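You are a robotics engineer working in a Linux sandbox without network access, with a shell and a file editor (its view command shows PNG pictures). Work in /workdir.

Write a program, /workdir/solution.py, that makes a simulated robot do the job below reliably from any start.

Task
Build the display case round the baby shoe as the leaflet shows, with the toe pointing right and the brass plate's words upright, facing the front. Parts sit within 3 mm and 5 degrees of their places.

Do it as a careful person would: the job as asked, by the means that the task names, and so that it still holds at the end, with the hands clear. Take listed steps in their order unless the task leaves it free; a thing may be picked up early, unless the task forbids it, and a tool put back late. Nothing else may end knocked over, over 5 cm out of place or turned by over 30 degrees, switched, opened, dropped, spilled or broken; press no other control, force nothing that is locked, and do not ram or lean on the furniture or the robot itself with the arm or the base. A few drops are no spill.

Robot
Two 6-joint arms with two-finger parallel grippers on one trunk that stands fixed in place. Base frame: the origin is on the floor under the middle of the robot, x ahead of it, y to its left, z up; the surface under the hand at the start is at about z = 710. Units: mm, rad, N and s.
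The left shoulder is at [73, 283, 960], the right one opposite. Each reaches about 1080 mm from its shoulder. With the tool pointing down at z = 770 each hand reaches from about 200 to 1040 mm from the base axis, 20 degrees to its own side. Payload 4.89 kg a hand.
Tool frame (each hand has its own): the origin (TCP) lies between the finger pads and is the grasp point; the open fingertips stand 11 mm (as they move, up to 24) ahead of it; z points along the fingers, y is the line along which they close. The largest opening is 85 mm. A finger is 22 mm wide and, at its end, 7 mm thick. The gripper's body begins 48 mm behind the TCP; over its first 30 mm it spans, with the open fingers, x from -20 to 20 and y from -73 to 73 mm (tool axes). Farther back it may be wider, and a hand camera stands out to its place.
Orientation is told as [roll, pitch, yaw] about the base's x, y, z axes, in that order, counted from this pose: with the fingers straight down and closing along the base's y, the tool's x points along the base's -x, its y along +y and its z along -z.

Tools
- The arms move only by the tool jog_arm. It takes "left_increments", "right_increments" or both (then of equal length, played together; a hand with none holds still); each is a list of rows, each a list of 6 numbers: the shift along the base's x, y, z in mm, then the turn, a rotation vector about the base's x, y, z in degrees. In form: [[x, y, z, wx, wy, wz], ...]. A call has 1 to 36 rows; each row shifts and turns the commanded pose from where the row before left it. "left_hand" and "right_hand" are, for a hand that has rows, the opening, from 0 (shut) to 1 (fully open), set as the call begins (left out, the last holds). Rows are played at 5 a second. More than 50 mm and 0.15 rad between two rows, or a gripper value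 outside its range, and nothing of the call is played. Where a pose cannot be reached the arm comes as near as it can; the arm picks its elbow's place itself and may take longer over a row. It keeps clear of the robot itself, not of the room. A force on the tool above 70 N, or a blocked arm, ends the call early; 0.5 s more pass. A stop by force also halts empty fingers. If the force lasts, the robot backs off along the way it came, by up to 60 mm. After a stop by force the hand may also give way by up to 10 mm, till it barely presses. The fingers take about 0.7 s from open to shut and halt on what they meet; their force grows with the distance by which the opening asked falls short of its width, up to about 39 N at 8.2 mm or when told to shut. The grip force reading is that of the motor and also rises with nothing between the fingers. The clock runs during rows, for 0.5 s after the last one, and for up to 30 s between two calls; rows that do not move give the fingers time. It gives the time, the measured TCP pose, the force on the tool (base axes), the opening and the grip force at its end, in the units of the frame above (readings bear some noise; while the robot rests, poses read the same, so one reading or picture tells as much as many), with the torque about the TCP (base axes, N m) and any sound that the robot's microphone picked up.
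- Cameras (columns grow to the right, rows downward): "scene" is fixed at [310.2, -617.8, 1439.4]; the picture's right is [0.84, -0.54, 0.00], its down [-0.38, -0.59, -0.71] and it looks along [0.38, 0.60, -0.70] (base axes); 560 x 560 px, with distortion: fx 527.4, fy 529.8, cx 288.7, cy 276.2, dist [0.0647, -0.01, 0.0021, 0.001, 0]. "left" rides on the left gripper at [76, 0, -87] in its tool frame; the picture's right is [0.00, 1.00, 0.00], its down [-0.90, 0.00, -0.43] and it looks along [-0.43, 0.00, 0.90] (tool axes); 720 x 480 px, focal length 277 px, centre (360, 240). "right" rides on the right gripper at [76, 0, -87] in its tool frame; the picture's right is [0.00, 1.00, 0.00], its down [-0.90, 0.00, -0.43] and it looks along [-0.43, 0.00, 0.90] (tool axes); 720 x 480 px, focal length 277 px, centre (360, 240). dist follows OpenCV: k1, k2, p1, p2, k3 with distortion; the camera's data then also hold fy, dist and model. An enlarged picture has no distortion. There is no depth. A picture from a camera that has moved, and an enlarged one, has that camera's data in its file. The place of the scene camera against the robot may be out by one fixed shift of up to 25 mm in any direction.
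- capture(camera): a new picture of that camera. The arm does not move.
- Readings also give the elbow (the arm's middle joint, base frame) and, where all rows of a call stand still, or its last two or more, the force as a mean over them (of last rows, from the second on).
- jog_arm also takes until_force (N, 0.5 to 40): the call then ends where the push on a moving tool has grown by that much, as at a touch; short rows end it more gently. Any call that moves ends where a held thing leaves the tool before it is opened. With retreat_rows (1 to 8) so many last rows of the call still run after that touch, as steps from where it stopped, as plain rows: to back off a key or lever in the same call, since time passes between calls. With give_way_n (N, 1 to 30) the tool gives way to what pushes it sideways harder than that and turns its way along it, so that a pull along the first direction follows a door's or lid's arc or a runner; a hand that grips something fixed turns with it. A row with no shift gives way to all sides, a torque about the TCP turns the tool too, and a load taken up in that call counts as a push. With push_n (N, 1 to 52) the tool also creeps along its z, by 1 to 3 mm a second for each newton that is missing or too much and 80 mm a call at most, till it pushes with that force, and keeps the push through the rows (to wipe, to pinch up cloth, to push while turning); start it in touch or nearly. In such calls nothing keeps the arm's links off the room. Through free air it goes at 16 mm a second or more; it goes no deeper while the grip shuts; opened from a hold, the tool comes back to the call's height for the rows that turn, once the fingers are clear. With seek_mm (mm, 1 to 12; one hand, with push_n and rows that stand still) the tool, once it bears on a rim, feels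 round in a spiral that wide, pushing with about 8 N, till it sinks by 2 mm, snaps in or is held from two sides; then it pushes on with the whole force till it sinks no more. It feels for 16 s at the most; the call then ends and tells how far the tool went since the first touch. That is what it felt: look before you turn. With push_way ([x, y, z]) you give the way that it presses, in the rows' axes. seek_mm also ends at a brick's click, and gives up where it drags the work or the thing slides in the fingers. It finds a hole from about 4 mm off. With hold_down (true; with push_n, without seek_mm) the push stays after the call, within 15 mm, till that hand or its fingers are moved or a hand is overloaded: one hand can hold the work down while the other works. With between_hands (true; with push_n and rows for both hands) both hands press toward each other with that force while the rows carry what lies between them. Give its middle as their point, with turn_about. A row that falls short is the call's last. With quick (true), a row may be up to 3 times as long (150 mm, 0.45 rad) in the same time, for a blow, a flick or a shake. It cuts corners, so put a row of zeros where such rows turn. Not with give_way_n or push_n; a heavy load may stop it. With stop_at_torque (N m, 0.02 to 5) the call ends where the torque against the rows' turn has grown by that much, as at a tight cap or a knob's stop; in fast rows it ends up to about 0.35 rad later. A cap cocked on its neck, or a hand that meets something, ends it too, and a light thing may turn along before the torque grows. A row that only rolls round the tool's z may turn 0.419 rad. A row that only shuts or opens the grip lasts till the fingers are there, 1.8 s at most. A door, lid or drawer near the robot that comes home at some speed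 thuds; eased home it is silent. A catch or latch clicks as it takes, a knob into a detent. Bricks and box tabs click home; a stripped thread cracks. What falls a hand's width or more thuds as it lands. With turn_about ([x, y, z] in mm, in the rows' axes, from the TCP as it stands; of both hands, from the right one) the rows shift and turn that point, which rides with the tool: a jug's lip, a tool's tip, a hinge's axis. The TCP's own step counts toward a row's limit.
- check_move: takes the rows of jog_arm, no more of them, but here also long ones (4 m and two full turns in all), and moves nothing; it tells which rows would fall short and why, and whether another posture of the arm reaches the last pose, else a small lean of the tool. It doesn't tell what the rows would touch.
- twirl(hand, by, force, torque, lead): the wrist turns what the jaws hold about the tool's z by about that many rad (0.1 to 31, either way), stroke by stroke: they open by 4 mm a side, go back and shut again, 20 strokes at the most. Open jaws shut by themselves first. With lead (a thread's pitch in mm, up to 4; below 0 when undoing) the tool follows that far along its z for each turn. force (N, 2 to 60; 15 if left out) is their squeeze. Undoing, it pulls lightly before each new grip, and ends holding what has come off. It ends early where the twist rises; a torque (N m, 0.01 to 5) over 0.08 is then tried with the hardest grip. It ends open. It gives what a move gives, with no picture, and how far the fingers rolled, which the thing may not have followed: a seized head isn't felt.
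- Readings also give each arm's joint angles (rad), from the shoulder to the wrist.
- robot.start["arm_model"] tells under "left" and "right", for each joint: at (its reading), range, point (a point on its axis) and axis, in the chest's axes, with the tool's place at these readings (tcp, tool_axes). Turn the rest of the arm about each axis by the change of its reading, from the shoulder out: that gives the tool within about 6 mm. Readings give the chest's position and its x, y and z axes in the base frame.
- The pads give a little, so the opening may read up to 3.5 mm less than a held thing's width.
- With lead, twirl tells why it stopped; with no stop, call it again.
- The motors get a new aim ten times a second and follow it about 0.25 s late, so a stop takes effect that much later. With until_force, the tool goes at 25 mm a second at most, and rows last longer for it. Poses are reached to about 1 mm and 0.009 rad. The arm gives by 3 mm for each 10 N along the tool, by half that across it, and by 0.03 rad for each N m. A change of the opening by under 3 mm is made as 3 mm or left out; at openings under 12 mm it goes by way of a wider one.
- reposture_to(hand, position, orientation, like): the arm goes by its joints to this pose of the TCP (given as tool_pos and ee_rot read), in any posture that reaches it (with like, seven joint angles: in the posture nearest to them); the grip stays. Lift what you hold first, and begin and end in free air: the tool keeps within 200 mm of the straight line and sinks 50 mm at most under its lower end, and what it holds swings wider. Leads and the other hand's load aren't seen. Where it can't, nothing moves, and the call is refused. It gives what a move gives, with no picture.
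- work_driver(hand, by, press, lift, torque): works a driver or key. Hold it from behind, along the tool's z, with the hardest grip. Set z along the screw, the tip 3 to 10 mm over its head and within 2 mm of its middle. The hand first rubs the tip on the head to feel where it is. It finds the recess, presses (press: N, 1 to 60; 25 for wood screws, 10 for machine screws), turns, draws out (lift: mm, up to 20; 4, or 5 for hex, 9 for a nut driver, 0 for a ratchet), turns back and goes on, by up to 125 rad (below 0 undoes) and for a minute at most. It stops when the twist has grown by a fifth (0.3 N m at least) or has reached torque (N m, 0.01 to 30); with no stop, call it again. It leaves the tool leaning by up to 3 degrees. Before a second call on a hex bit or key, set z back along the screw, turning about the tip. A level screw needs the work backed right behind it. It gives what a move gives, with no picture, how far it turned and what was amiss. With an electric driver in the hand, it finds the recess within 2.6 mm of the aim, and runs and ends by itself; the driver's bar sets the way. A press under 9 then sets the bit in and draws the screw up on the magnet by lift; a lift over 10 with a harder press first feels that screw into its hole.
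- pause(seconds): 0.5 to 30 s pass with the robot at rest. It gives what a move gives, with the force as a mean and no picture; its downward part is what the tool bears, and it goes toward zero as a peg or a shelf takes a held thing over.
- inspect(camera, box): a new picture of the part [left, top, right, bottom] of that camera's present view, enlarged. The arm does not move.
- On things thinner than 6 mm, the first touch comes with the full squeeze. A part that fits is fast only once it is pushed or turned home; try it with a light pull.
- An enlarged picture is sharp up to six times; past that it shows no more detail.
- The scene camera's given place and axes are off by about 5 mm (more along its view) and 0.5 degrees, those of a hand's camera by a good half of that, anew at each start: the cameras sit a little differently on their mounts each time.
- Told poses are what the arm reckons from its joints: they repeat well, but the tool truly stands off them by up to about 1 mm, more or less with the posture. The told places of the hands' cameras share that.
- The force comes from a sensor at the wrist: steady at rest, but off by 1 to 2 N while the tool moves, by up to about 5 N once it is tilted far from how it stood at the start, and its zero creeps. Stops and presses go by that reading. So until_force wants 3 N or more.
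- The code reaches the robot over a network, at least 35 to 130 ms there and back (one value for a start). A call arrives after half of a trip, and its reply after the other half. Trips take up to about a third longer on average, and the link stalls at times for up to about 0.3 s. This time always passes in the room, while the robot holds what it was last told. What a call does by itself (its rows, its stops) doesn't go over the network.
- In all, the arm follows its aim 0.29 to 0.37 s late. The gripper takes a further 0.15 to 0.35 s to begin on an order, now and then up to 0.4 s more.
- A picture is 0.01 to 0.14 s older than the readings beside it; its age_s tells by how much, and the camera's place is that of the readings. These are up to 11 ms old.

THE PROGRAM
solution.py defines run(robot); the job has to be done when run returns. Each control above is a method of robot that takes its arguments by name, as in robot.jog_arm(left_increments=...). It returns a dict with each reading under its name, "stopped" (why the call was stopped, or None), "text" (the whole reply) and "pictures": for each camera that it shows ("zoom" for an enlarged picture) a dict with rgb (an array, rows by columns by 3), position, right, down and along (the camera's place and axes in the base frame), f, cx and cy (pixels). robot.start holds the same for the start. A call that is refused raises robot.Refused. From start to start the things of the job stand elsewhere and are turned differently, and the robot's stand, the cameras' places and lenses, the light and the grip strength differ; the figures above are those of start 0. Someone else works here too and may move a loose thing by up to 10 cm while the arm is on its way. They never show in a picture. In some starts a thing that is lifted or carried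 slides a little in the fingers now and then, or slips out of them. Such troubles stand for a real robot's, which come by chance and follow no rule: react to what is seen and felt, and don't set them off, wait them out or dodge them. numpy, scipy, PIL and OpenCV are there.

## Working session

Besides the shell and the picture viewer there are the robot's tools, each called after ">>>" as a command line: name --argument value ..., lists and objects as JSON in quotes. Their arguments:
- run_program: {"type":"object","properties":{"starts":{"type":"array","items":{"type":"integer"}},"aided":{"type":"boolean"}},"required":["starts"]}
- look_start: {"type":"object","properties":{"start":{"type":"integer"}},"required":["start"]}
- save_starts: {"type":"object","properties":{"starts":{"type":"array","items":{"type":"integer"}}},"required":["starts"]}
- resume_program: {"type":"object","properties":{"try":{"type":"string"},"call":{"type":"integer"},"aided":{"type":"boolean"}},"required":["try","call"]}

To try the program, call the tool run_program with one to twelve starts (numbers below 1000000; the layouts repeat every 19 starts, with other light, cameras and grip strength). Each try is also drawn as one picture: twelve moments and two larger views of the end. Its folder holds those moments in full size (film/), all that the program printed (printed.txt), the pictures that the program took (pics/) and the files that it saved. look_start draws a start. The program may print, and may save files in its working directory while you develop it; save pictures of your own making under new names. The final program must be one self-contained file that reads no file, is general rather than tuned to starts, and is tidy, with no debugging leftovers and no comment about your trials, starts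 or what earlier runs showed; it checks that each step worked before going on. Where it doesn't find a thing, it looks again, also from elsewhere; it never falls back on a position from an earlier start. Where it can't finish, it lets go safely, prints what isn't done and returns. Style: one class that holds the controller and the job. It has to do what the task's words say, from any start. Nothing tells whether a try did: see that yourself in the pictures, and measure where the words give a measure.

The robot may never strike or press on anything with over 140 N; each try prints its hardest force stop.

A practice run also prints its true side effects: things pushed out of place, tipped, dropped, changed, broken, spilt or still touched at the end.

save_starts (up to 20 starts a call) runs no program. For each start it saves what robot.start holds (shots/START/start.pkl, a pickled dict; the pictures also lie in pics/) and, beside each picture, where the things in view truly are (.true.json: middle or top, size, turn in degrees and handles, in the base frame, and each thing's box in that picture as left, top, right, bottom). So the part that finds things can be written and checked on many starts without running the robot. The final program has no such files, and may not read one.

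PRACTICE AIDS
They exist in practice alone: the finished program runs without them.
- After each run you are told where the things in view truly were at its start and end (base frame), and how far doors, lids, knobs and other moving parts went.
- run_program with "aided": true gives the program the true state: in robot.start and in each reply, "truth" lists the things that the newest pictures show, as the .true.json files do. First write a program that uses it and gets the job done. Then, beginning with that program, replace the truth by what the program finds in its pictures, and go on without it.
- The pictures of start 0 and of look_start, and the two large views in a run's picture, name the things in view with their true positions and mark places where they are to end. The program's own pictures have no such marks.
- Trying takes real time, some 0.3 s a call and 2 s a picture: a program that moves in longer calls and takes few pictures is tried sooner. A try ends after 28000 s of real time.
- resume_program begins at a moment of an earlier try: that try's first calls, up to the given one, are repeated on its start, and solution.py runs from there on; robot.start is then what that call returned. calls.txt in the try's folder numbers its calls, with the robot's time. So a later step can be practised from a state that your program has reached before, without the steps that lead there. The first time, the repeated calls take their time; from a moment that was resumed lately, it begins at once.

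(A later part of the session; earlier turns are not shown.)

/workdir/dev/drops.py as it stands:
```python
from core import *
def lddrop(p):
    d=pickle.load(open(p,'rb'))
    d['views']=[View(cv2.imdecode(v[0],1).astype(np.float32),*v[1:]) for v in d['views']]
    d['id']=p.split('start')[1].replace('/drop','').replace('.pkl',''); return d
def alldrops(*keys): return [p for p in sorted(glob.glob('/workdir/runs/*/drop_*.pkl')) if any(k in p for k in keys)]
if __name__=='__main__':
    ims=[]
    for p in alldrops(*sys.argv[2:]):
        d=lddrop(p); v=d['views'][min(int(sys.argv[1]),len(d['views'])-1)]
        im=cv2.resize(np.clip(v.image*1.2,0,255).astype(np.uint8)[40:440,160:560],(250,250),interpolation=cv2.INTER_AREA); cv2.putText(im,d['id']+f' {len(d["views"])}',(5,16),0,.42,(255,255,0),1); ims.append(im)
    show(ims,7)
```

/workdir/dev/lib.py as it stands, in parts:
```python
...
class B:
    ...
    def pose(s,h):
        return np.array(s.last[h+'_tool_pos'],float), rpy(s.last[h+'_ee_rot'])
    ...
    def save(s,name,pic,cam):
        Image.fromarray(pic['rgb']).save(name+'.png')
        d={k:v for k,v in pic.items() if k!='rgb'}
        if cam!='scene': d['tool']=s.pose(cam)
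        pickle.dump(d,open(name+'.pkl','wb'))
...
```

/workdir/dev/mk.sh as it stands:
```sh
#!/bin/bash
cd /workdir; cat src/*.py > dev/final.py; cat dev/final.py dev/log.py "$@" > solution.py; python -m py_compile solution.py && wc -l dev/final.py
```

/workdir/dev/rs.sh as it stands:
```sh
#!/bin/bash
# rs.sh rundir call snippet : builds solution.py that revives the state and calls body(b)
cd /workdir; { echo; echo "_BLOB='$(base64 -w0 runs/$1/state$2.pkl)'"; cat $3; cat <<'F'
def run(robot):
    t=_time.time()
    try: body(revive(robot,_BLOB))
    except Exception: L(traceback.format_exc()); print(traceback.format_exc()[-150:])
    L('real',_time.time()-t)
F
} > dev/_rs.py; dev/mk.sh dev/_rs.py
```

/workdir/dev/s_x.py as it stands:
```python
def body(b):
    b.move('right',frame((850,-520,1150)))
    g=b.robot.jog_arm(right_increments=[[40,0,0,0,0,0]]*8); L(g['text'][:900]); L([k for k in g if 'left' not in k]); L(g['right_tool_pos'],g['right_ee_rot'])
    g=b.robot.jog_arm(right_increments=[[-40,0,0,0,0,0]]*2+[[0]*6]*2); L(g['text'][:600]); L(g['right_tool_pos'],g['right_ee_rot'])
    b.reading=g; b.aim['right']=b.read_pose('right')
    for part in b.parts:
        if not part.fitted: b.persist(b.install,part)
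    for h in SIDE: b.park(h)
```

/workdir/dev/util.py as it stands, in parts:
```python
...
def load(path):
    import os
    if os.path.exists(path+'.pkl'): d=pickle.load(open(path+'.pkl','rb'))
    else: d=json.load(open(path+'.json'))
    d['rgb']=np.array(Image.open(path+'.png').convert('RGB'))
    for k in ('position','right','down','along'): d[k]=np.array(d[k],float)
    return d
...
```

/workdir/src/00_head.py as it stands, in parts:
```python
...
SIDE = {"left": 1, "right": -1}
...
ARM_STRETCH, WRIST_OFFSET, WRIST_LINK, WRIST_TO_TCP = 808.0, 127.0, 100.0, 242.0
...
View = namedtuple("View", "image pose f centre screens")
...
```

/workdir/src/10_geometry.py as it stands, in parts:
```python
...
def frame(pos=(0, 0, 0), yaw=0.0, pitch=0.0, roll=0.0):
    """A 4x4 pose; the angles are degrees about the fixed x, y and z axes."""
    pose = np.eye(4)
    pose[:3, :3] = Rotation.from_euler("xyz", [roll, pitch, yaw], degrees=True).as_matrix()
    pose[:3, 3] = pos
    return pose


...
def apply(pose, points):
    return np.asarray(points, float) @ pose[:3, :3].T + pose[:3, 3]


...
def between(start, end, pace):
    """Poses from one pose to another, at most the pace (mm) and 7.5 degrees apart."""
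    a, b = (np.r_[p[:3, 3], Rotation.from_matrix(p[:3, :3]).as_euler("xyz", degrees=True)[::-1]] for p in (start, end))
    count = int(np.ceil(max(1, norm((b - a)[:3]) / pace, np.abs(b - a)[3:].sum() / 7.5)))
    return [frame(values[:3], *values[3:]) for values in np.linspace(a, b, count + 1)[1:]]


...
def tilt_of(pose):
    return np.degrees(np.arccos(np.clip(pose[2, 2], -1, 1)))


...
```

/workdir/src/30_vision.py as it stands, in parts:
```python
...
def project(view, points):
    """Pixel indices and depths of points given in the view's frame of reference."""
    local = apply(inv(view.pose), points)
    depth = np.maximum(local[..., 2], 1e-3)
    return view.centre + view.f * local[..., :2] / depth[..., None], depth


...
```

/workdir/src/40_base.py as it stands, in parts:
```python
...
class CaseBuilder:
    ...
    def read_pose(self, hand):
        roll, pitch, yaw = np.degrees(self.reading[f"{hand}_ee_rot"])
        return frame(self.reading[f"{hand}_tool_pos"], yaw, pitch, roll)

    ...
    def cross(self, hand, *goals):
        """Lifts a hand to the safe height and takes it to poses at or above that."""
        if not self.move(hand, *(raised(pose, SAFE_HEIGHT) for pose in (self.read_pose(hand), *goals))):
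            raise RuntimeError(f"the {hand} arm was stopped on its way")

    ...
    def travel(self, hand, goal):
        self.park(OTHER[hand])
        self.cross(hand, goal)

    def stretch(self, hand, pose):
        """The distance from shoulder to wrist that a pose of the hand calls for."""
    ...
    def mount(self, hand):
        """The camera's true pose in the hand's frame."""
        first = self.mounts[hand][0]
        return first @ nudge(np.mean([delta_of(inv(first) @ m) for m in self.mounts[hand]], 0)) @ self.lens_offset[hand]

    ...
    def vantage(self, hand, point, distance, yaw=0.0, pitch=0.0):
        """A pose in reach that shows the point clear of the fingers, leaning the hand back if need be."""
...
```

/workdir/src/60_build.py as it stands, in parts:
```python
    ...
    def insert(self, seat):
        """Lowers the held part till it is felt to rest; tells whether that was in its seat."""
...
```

```bash
cd /workdir/dev && OMP_NUM_THREADS=1 OPENBLAS_NUM_THREADS=1 timeout 570 python t_hunt.py post
```

```text
1_t_back_left_post       10+6s best s0.96 n1252 p0.68 e2.2 t180/0 k3 r0.79 | wrong s0.74 n1607 p0.73 e15
1_t_back_right_post      9+7s best s0.96 n1339 p0.71 e2.3 t180/0 k6 r0.64
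1_t_front_left_post      10+6s best s0.92 n1483 p0.74 e1.3 t100/80 k0 r0.84 | wrong s0.76 n1601 p0.70 e11
1_t_front_right_post     10+7s best s0.92 n1508 p0.71 e1.0 t80/80 k1 r0.88 | wrong s0.80 n1612 p0.67 e11
10_t_back_left_post      9+6s best s0.97 n1123 p0.73 e1.5 t180/0 k0 r0.70
10_t_front_left_post     10+6s best s0.97 n948 p0.82 e1.4 t180/0 k4 r0.68
10_t_front_right_post    10+6s best s0.96 n1632 p0.77 e0.7 t90/90 k3 r0.58 | wrong s0.66 n1609 p0.67 e12
11_t_back_left_post      10+6s best s0.93 n1551 p0.81 e0.3 t90/90 k1 r0.68 | wrong s0.66 n633 p0.67 e129
11_t_back_right_post     9+6s best s0.87 n1177 p0.66 e0.7 t90/90 k3 r0.43 | wrong s0.56 n1501 p0.32 e51
11_t_front_left_post     10+6s best s0.93 n1506 p0.80 e2.0 t90/90 k0 r0.85 | wrong s0.74 n1645 p0.79 e10
11_t_front_right_post    9+7s best s0.93 n1494 p0.81 e0.8 t90/90 k1 r0.79
13_t_back_left_post      9+5s best s0.97 n1206 p0.78 e1.6 t0/0 k3 r0.65 | wrong s0.65 n1223 p0.61 e5
13_t_front_left_post     10+6s best s0.99 n1157 p0.82 e0.8 t180/0 k0 r0.73
13_t_front_right_post    9+5s best s0.97 n1124 p0.86 e0.7 t180/0 k1 r0.74
2_t_back_left_post       9+6s best s0.97 n1187 p0.85 e1.8 t169/11 k4 r0.70
2_t_front_left_post      9+7s best s0.94 n1730 p0.80 e0.3 t0/0 k3 r0.77
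2_t_front_right_post     9+5s best s0.96 n914 p0.79 e0.7 t11/11 k6 r0.73
7_n_back_left_post       10+7s best s0.96 n1654 p0.79 e0.8 t0/0 k2 r0.90 | wrong s0.80 n1456 p0.84 e17
7_n_back_right_post      9+6s best s0.96 n1344 p0.75 e0.7 t107/107 k2 r0.84 | wrong s0.78 n1343 p0.60 e8
9_t_back_left_post       10+7s best s0.95 n1718 p0.79 e1.1 t0/0 k0 r0.84 | wrong s0.66 n1718 p0.69 e5
9_t_back_right_post      9+6s best s0.93 n1271 p0.80 e0.6 t90/90 k1 r0.79 | wrong s0.74 n1391 p0.81 e10
9_t_front_left_post      10+6s best s0.93 n1433 p0.83 e0.7 t97/97 k7 r0.66 | wrong s0.73 n1492 p0.81 e49
9_t_front_right_post     10+5s best s0.97 n1154 p0.81 e0.9 t95/95 k1 r0.84
```

```bash
cd /workdir && grep SAMPLE runs/018_start11/log.txt && python - <<'E'
import sys; sys.path.insert(0,'dev')
from core import *
import __main__; __main__.Fit=Fit
f,R=pickle.load(open('dev/fits/11_t_front_right_post.pkl','rb')); b=max(f,key=lambda f:f.support)
open('dev/s_x.py','w').write(f'''
def body(b):
    Q=np.array({b.pose.tolist()}); out=[]
    for yaw,pitch in ((0,-10),(-80,-35),(70,-35)):
        b.cross('left',b.vantage('left',apply(Q,[0,0,50]),220,yaw,pitch))
        for z in (3,97):
            lens=b.lens['left']; w=View(None,b.read_pose('left')@b.mount('left'),lens['f'],np.array([lens['cx'],lens['cy']]),())
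            u,v=np.rint(project(w,apply(Q,[0,0,z]))[0])
            out.append(b.robot.inspect(camera='left',box=[int(x) for x in (u-60,v-40,u+60,v+40)])['pictures']['zoom']['rgb'][100:380,220:500])
    Image.fromarray(np.vstack([np.hstack(out[0::2]),np.hstack(out[1::2])])).resize((1260,840),Image.BICUBIC).save('ends.png')
''')
E
c=$(grep "SAMPLE front right" runs/018_start11/log.txt | awk '{print $NF}'); echo $c; dev/rs.sh 018_start11 $c dev/s_x.py
```

```text
SAMPLE brass plate t 98
SAMPLE baby shoe t 132
SAMPLE back right post t 156
SAMPLE back left post t 181
SAMPLE front right post t 206
SAMPLE front left post t 231
206
1197 dev/final.py
```

>>> resume_program --try "018_start11" --call 206

```text
start 11: the program ran to its end; ended at 398 s after 9 calls; force stops 0; side effects: none; picture: runs/019_start11/film.png
truly, at the start (base frame, mm): stone plinth middle [783.0, 3.0, 727.0], turned -93.0 degrees; felt pad middle [662.0, 255.0, 727.0], turned -93.0 degrees; baby shoe middle [680.0, -196.0, 743.0], turned -65.0 degrees; corner post middle [738.0, 376.0, 768.0], turned -93.0 degrees; corner post middle [735.0, 316.0, 768.0], turned -93.0 degrees; corner post middle [732.0, 257.0, 768.0], turned -93.0 degrees; corner post middle [729.0, 197.0, 768.0], turned -93.0 degrees; back panel middle [899.0, 298.0, 767.0], turned -93.0 degrees; long pane middle [849.0, 300.0, 767.0], turned -93.0 degrees; short pane middle [801.0, 343.0, 767.0], turned -93.0 degrees; short pane middle [795.0, 223.0, 767.0], turned -93.0 degrees; case lid middle [810.0, -268.0, 741.0], turned -88.0 degrees; brass plate middle [617.0, -344.0, 734.0], turned -88.0 degrees; case lid board middle [730.0, -271.0, 722.0], turned -88.0 degrees; right desk drawer middle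 [691.0, -162.0, 615.0], slid to 0.0 (shut 0.0, open 260.0); pane board middle [773.0, 284.0, 722.0], turned -93.0 degrees
truly, at the end (base frame, mm): stone plinth middle [783.0, 3.0, 727.0], turned -93.0 degrees; felt pad middle [792.0, 3.0, 743.0], turned -93.0 degrees; baby shoe middle [763.0, -70.0, 776.0], turned -104.0 degrees; corner post middle [738.0, 376.0, 768.0], turned -93.0 degrees; corner post middle [697.0, 118.0, 719.0], turned 180.0 degrees; corner post middle [728.0, 169.0, 727.0], turned 92.0 degrees; corner post middle [808.0, -14.0, 761.0], turned 172.0 degrees; back panel middle [899.0, 298.0, 767.0], turned -93.0 degrees; long pane middle [849.0, 300.0, 767.0], turned -93.0 degrees; short pane middle [801.0, 343.0, 767.0], turned -93.0 degrees; short pane middle [795.0, 223.0, 767.0], turned -93.0 degrees; case lid middle [825.0, -264.0, 741.0], turned -87.0 degrees; brass plate middle [724.0, -126.0, 711.0], turned -8.0 degrees; pane board middle [773.0, 284.0, 722.0], turned -93.0 degrees; left desk drawer middle [717.0, 337.0, 615.0], slid to 0.0 (shut 0.0, open 260.0); yellow toothbrush middle [1055.0, 195.0, 718.0], turned 17.0 degrees
truly, parts that move: right desk drawer slides from 0 (shut) to 260 (open) mm: 0 at the start, 0 to 0 on the way, 0 at the end; left desk drawer slides from 0 (shut) to 260 (open) mm: 0 at the start, 0 to 0 on the way, 0 at the end
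```

View /workdir/runs/019_start11/ends.png

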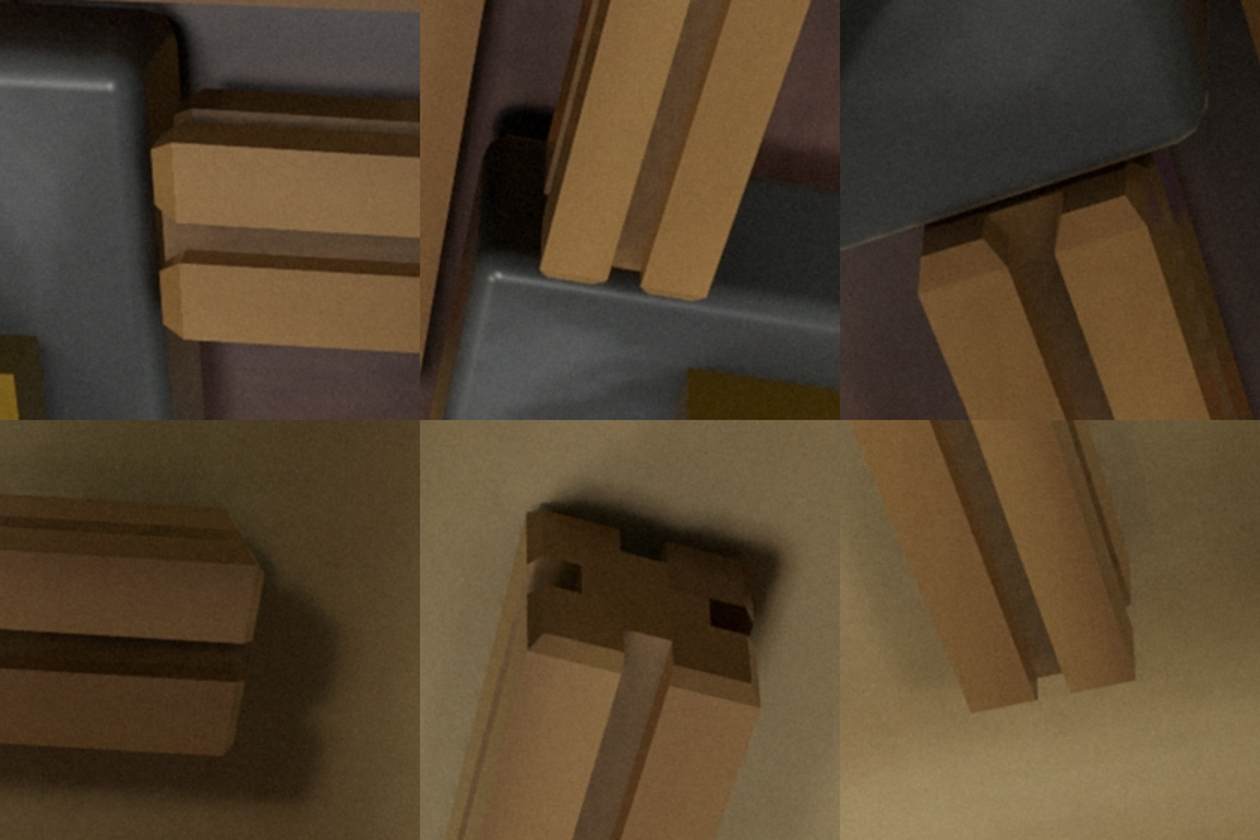

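```bash
cd /workdir && cat > dev/s_x.py <<'E'
def body(b):
    rng=np.random.default_rng(1); out=[]
    for hand in SIDE:
        b.travel(hand,frame((680,SIDE[hand]*200,950)))
        while sum(o[0]==hand for o in out)<260:
            pose=frame((rng.uniform(560,1000),SIDE[hand]*rng.uniform(-200,500),rng.uniform(730,930)),rng.uniform(-175,175),rng.uniform(-65,65),rng.uniform(-65,65))
            if tilt_of(pose)>65 or b.stretch(hand,pose)>ARM_STRETCH: continue
            cur=b.read_pose(hand); S=between(cur,pose,40); S=S[::-1][::len(S)//18+1][::-1]; rows=[]
            for s in S:
                rows.append(np.r_[s[:3,3]-cur[:3,3],Rotation.from_matrix(s[:3,:3]@cur[:3,:3].T).as_rotvec(degrees=True)].tolist()); cur=s
            r=b.robot.check_move(**{hand+'_increments':rows})
            out.append((hand,pose,S,{k:v for k,v in r.items() if k!='pictures'}))
    pickle.dump(out,open('reach.pkl','wb'))
E
dev/rs.sh 018_start11 206 dev/s_x.py; python - <<'E'
import json,glob
for f in glob.glob('/workdir/shots/[0-9]/pics/*true.json')+glob.glob('/workdir/shots/[0-9]/*true.json'):
    d=json.load(open(f)); d=d['things'] if isinstance(d,dict) else d
    for t in d:
        if 'board' in t['name'] or 'leaflet' in t['name']: print(f[-28:],t['name'],t.get('size'),t.get('foot_top_z'))
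E
```

```text
1197 dev/final.py
s/3/pics/000_scene.true.json case lid board [240.0, 300.0, 24.0] [710.0, 734.0]
s/3/pics/000_scene.true.json pane board [240.0, 300.0, 24.0] [710.0, 734.0]
s/3/pics/000_right.true.json case lid board [240.0, 300.0, 24.0] [710.0, 734.0]
s/3/pics/000_right.true.json pane board [240.0, 300.0, 24.0] [710.0, 734.0]
ts/3/pics/000_left.true.json case lid board [240.0, 300.0, 24.0] [710.0, 734.0]
ts/3/pics/000_left.true.json pane board [240.0, 300.0, 24.0] [710.0, 734.0]
s/8/pics/000_scene.true.json pane board [240.0, 300.0, 24.0] [710.0, 734.0]
s/8/pics/000_scene.true.json case lid board [240.0, 300.0, 24.0] [710.0, 734.0]
s/8/pics/000_right.true.json pane board [240.0, 300.0, 24.0] [710.0, 734.0]
s/8/pics/000_right.true.json case lid board [240.0, 300.0, 24.0] [710.0, 734.0]
ts/8/pics/000_left.true.json pane board [240.0, 300.0, 24.0] [710.0, 734.0]
ts/8/pics/000_left.true.json case lid board [240.0, 300.0, 24.0] [710.0, 734.0]
s/5/pics/000_scene.true.json case lid board [240.0, 300.0, 24.0] [710.0, 734.0]
s/5/pics/000_scene.true.json pane board [240.0, 300.0, 24.0] [710.0, 734.0]
s/5/pics/000_right.true.json case lid board [240.0, 300.0, 24.0] [710.0, 734.0]
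s/5/pics/000_right.true.json pane board [240.0, 300.0, 24.0] [710.0, 734.0]
ts/5/pics/000_left.true.json case lid board [240.0, 300.0, 24.0] [710.0, 734.0]
ts/5/pics/000_left.true.json pane board [240.0, 300.0, 24.0] [710.0, 734.0]
s/9/pics/000_scene.true.json case lid board [240.0, 300.0, 24.0] [710.0, 734.0]
s/9/pics/000_scene.true.json pane board [240.0, 300.0, 24.0] [710.0, 734.0]
s/9/pics/000_right.true.json case lid board [240.0, 300.0, 24.0] [710.0, 734.0]
s/9/pics/000_right.true.json pane board [240.0, 300.0, 24.0] [710.0, 734.0]
ts/9/pics/000_left.true.json case lid board [240.0, 300.0, 24.0] [710.0, 734.0]
ts/9/pics/000_left.true.json pane board [240.0, 300.0, 24.0] [710.0, 734.0]
s/2/pics/000_scene.true.json pane board [240.0, 300.0, 24.0] [710.0, 734.0]
s/2/pics/000_right.true.json pane board [240.0, 300.0, 24.0] [710.0, 734.0]
ts/2/pics/000_left.true.json pane board [240.0, 300.0, 24.0] [710.0, 734.0]
s/6/pics/000_scene.true.json case lid board [240.0, 300.0, 24.0] [710.0, 734.0]
s/6/pics/000_right.true.json case lid board [240.0, 300.0, 24.0] [710.0, 734.0]
ts/6/pics/000_left.true.json case lid board [240.0, 300.0, 24.0] [710.0, 734.0]
s/7/pics/000_scene.true.json pane board [240.0, 300.0, 24.0] [710.0, 734.0]
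s/7/pics/000_scene.true.json case lid board [240.0, 300.0, 24.0] [710.0, 734.0]
s/7/pics/000_right.true.json pane board [240.0, 300.0, 24.0] [710.0, 734.0]
s/7/pics/000_right.true.json case lid board [240.0, 300.0, 24.0] [710.0, 734.0]
ts/7/pics/000_left.true.json pane board [240.0, 300.0, 24.0] [710.0, 734.0]
ts/7/pics/000_left.true.json case lid board [240.0, 300.0, 24.0] [710.0, 734.0]
s/0/pics/000_scene.true.json pane board [240.0, 300.0, 24.0] [710.0, 734.0]
s/0/pics/000_right.true.json pane board [240.0, 300.0, 24.0] [710.0, 734.0]
ts/0/pics/000_left.true.json pane board [240.0, 300.0, 24.0] [710.0, 734.0]
s/4/pics/000_scene.true.json case lid board [240.0, 300.0, 24.0] [710.0, 734.0]
s/4/pics/000_scene.true.json pane board [240.0, 300.0, 24.0] [710.0, 734.0]
s/4/pics/000_scene.true.json display case leaflet [420.0, 193.0, 265.0] [710.0, 975.0]
s/4/pics/000_right.true.json case lid board [240.0, 300.0, 24.0] [710.0, 734.0]
s/4/pics/000_right.true.json pane board [240.0, 300.0, 24.0] [710.0, 734.0]
s/4/pics/000_right.true.json display case leaflet [420.0, 193.0, 265.0] [710.0, 975.0]
ts/4/pics/000_left.true.json case lid board [240.0, 300.0, 24.0] [710.0, 734.0]
ts/4/pics/000_left.true.json pane board [240.0, 300.0, 24.0] [710.0, 734.0]
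ts/4/pics/000_left.true.json display case leaflet [420.0, 193.0, 265.0] [710.0, 975.0]
s/1/pics/000_scene.true.json pane board [240.0, 300.0, 24.0] [710.0, 734.0]
s/1/pics/000_right.true.json pane board [240.0, 300.0, 24.0] [710.0, 734.0]
ts/1/pics/000_left.true.json pane board [240.0, 300.0, 24.0] [710.0, 734.0]
```

>>> resume_program --try "018_start11" --call 206

```text
start 11: the program ran to its end; ended at 457 s after 523 calls; force stops 0; side effects: none; picture: runs/020_start11/film.png
truly, at the start (base frame, mm): stone plinth middle [783.0, 3.0, 727.0], turned -93.0 degrees; felt pad middle [662.0, 255.0, 727.0], turned -93.0 degrees; baby shoe middle [680.0, -196.0, 743.0], turned -65.0 degrees; corner post middle [738.0, 376.0, 768.0], turned -93.0 degrees; corner post middle [735.0, 316.0, 768.0], turned -93.0 degrees; corner post middle [732.0, 257.0, 768.0], turned -93.0 degrees; corner post middle [729.0, 197.0, 768.0], turned -93.0 degrees; back panel middle [899.0, 298.0, 767.0], turned -93.0 degrees; long pane middle [849.0, 300.0, 767.0], turned -93.0 degrees; short pane middle [801.0, 343.0, 767.0], turned -93.0 degrees; short pane middle [795.0, 223.0, 767.0], turned -93.0 degrees; case lid middle [810.0, -268.0, 741.0], turned -88.0 degrees; brass plate middle [617.0, -344.0, 734.0], turned -88.0 degrees; case lid board middle [730.0, -271.0, 722.0], turned -88.0 degrees; right desk drawer middle [691.0, -162.0, 615.0], slid to 0.0 (shut 0.0, open 260.0); pane board middle [773.0, 284.0, 722.0], turned -93.0 degrees
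truly, at the end (base frame, mm): stone plinth middle [783.0, 3.0, 727.0], turned -93.0 degrees; felt pad middle [792.0, 3.0, 743.0], turned -93.0 degrees; baby shoe middle [763.0, -70.0, 776.0], turned -104.0 degrees; corner post middle [738.0, 376.0, 768.0], turned -93.0 degrees; corner post middle [697.0, 118.0, 719.0], turned 180.0 degrees; corner post middle [728.0, 169.0, 727.0], turned 92.0 degrees; corner post middle [808.0, -14.0, 761.0], turned 172.0 degrees; back panel middle [899.0, 298.0, 767.0], turned -93.0 degrees; long pane middle [849.0, 300.0, 767.0], turned -93.0 degrees; short pane middle [801.0, 343.0, 767.0], turned -93.0 degrees; short pane middle [795.0, 223.0, 767.0], turned -93.0 degrees; case lid middle [825.0, -264.0, 741.0], turned -87.0 degrees; brass plate middle [724.0, -126.0, 711.0], turned -8.0 degrees; case lid board middle [745.0, -267.0, 722.0], turned -87.0 degrees; right desk drawer middle [691.0, -162.0, 615.0], slid to 0.0 (shut 0.0, open 260.0); display case leaflet middle [1069.0, -225.0, 843.0], turned -83.0 degrees
truly, parts that move: right desk drawer slides from 0 (shut) to 260 (open) mm: 0 at the start, 0 to 0 on the way, 0 at the end; left desk drawer slides from 0 (shut) to 260 (open) mm: 0 at the start, 0 to 0 on the way, 0 at the end
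```

```bash
cd /workdir && python - <<'E'
import pickle,re,collections
out=pickle.load(open('runs/020_start11/reach.pkl','rb'))
C=collections.Counter(re.sub(r'-?[\d.]+','N',o[3]['text'])[:330] for o in out)
for k,v in C.most_common(8): print(v,repr(k))
print(out[0][3].keys())
E
```

```text
496 'every row is in reach'
7 'left hand would fall short: row N (row N: joint N at its end (N is at the shoulder); short by N mm and N rad; another posture of the arm reaches the last pose)'
4 'right hand would fall short: row N (row N: joint N at its end (N is at the shoulder); short by N mm and N rad; another posture of the arm reaches the last pose)'
4 'right hand would fall short: row N, N (row N: joint N at its end (N is at the shoulder); short by N mm and N rad; another posture of the arm reaches the last pose)'
3 'left hand would fall short: row N (row N: joint N at its end (N is at the shoulder); short by N mm and N rad; no clear posture reaches the last pose from here; it does with the tool turned by [N, N, N] rad about the base axes)'
2 'left hand would fall short: row N, N (row N: joint N at its end (N is at the shoulder); short by N mm and N rad; another posture of the arm reaches the last pose)'
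1 'left hand would fall short: row N, N, N, N, N, N, N, N (row N: joint N at its end (N is at the shoulder); short by N mm and N rad; another posture of the arm reaches the last pose)'
1 'left hand would fall short: row N, N, N (row N: joint N at its end (N is at the shoulder); short by N mm and N rad; no clear posture reaches the last pose from here; it does with the tool turned by [N, N, N] rad about the base axes)'
dict_keys(['stopped', 'text', 'every row is in reach'])
```

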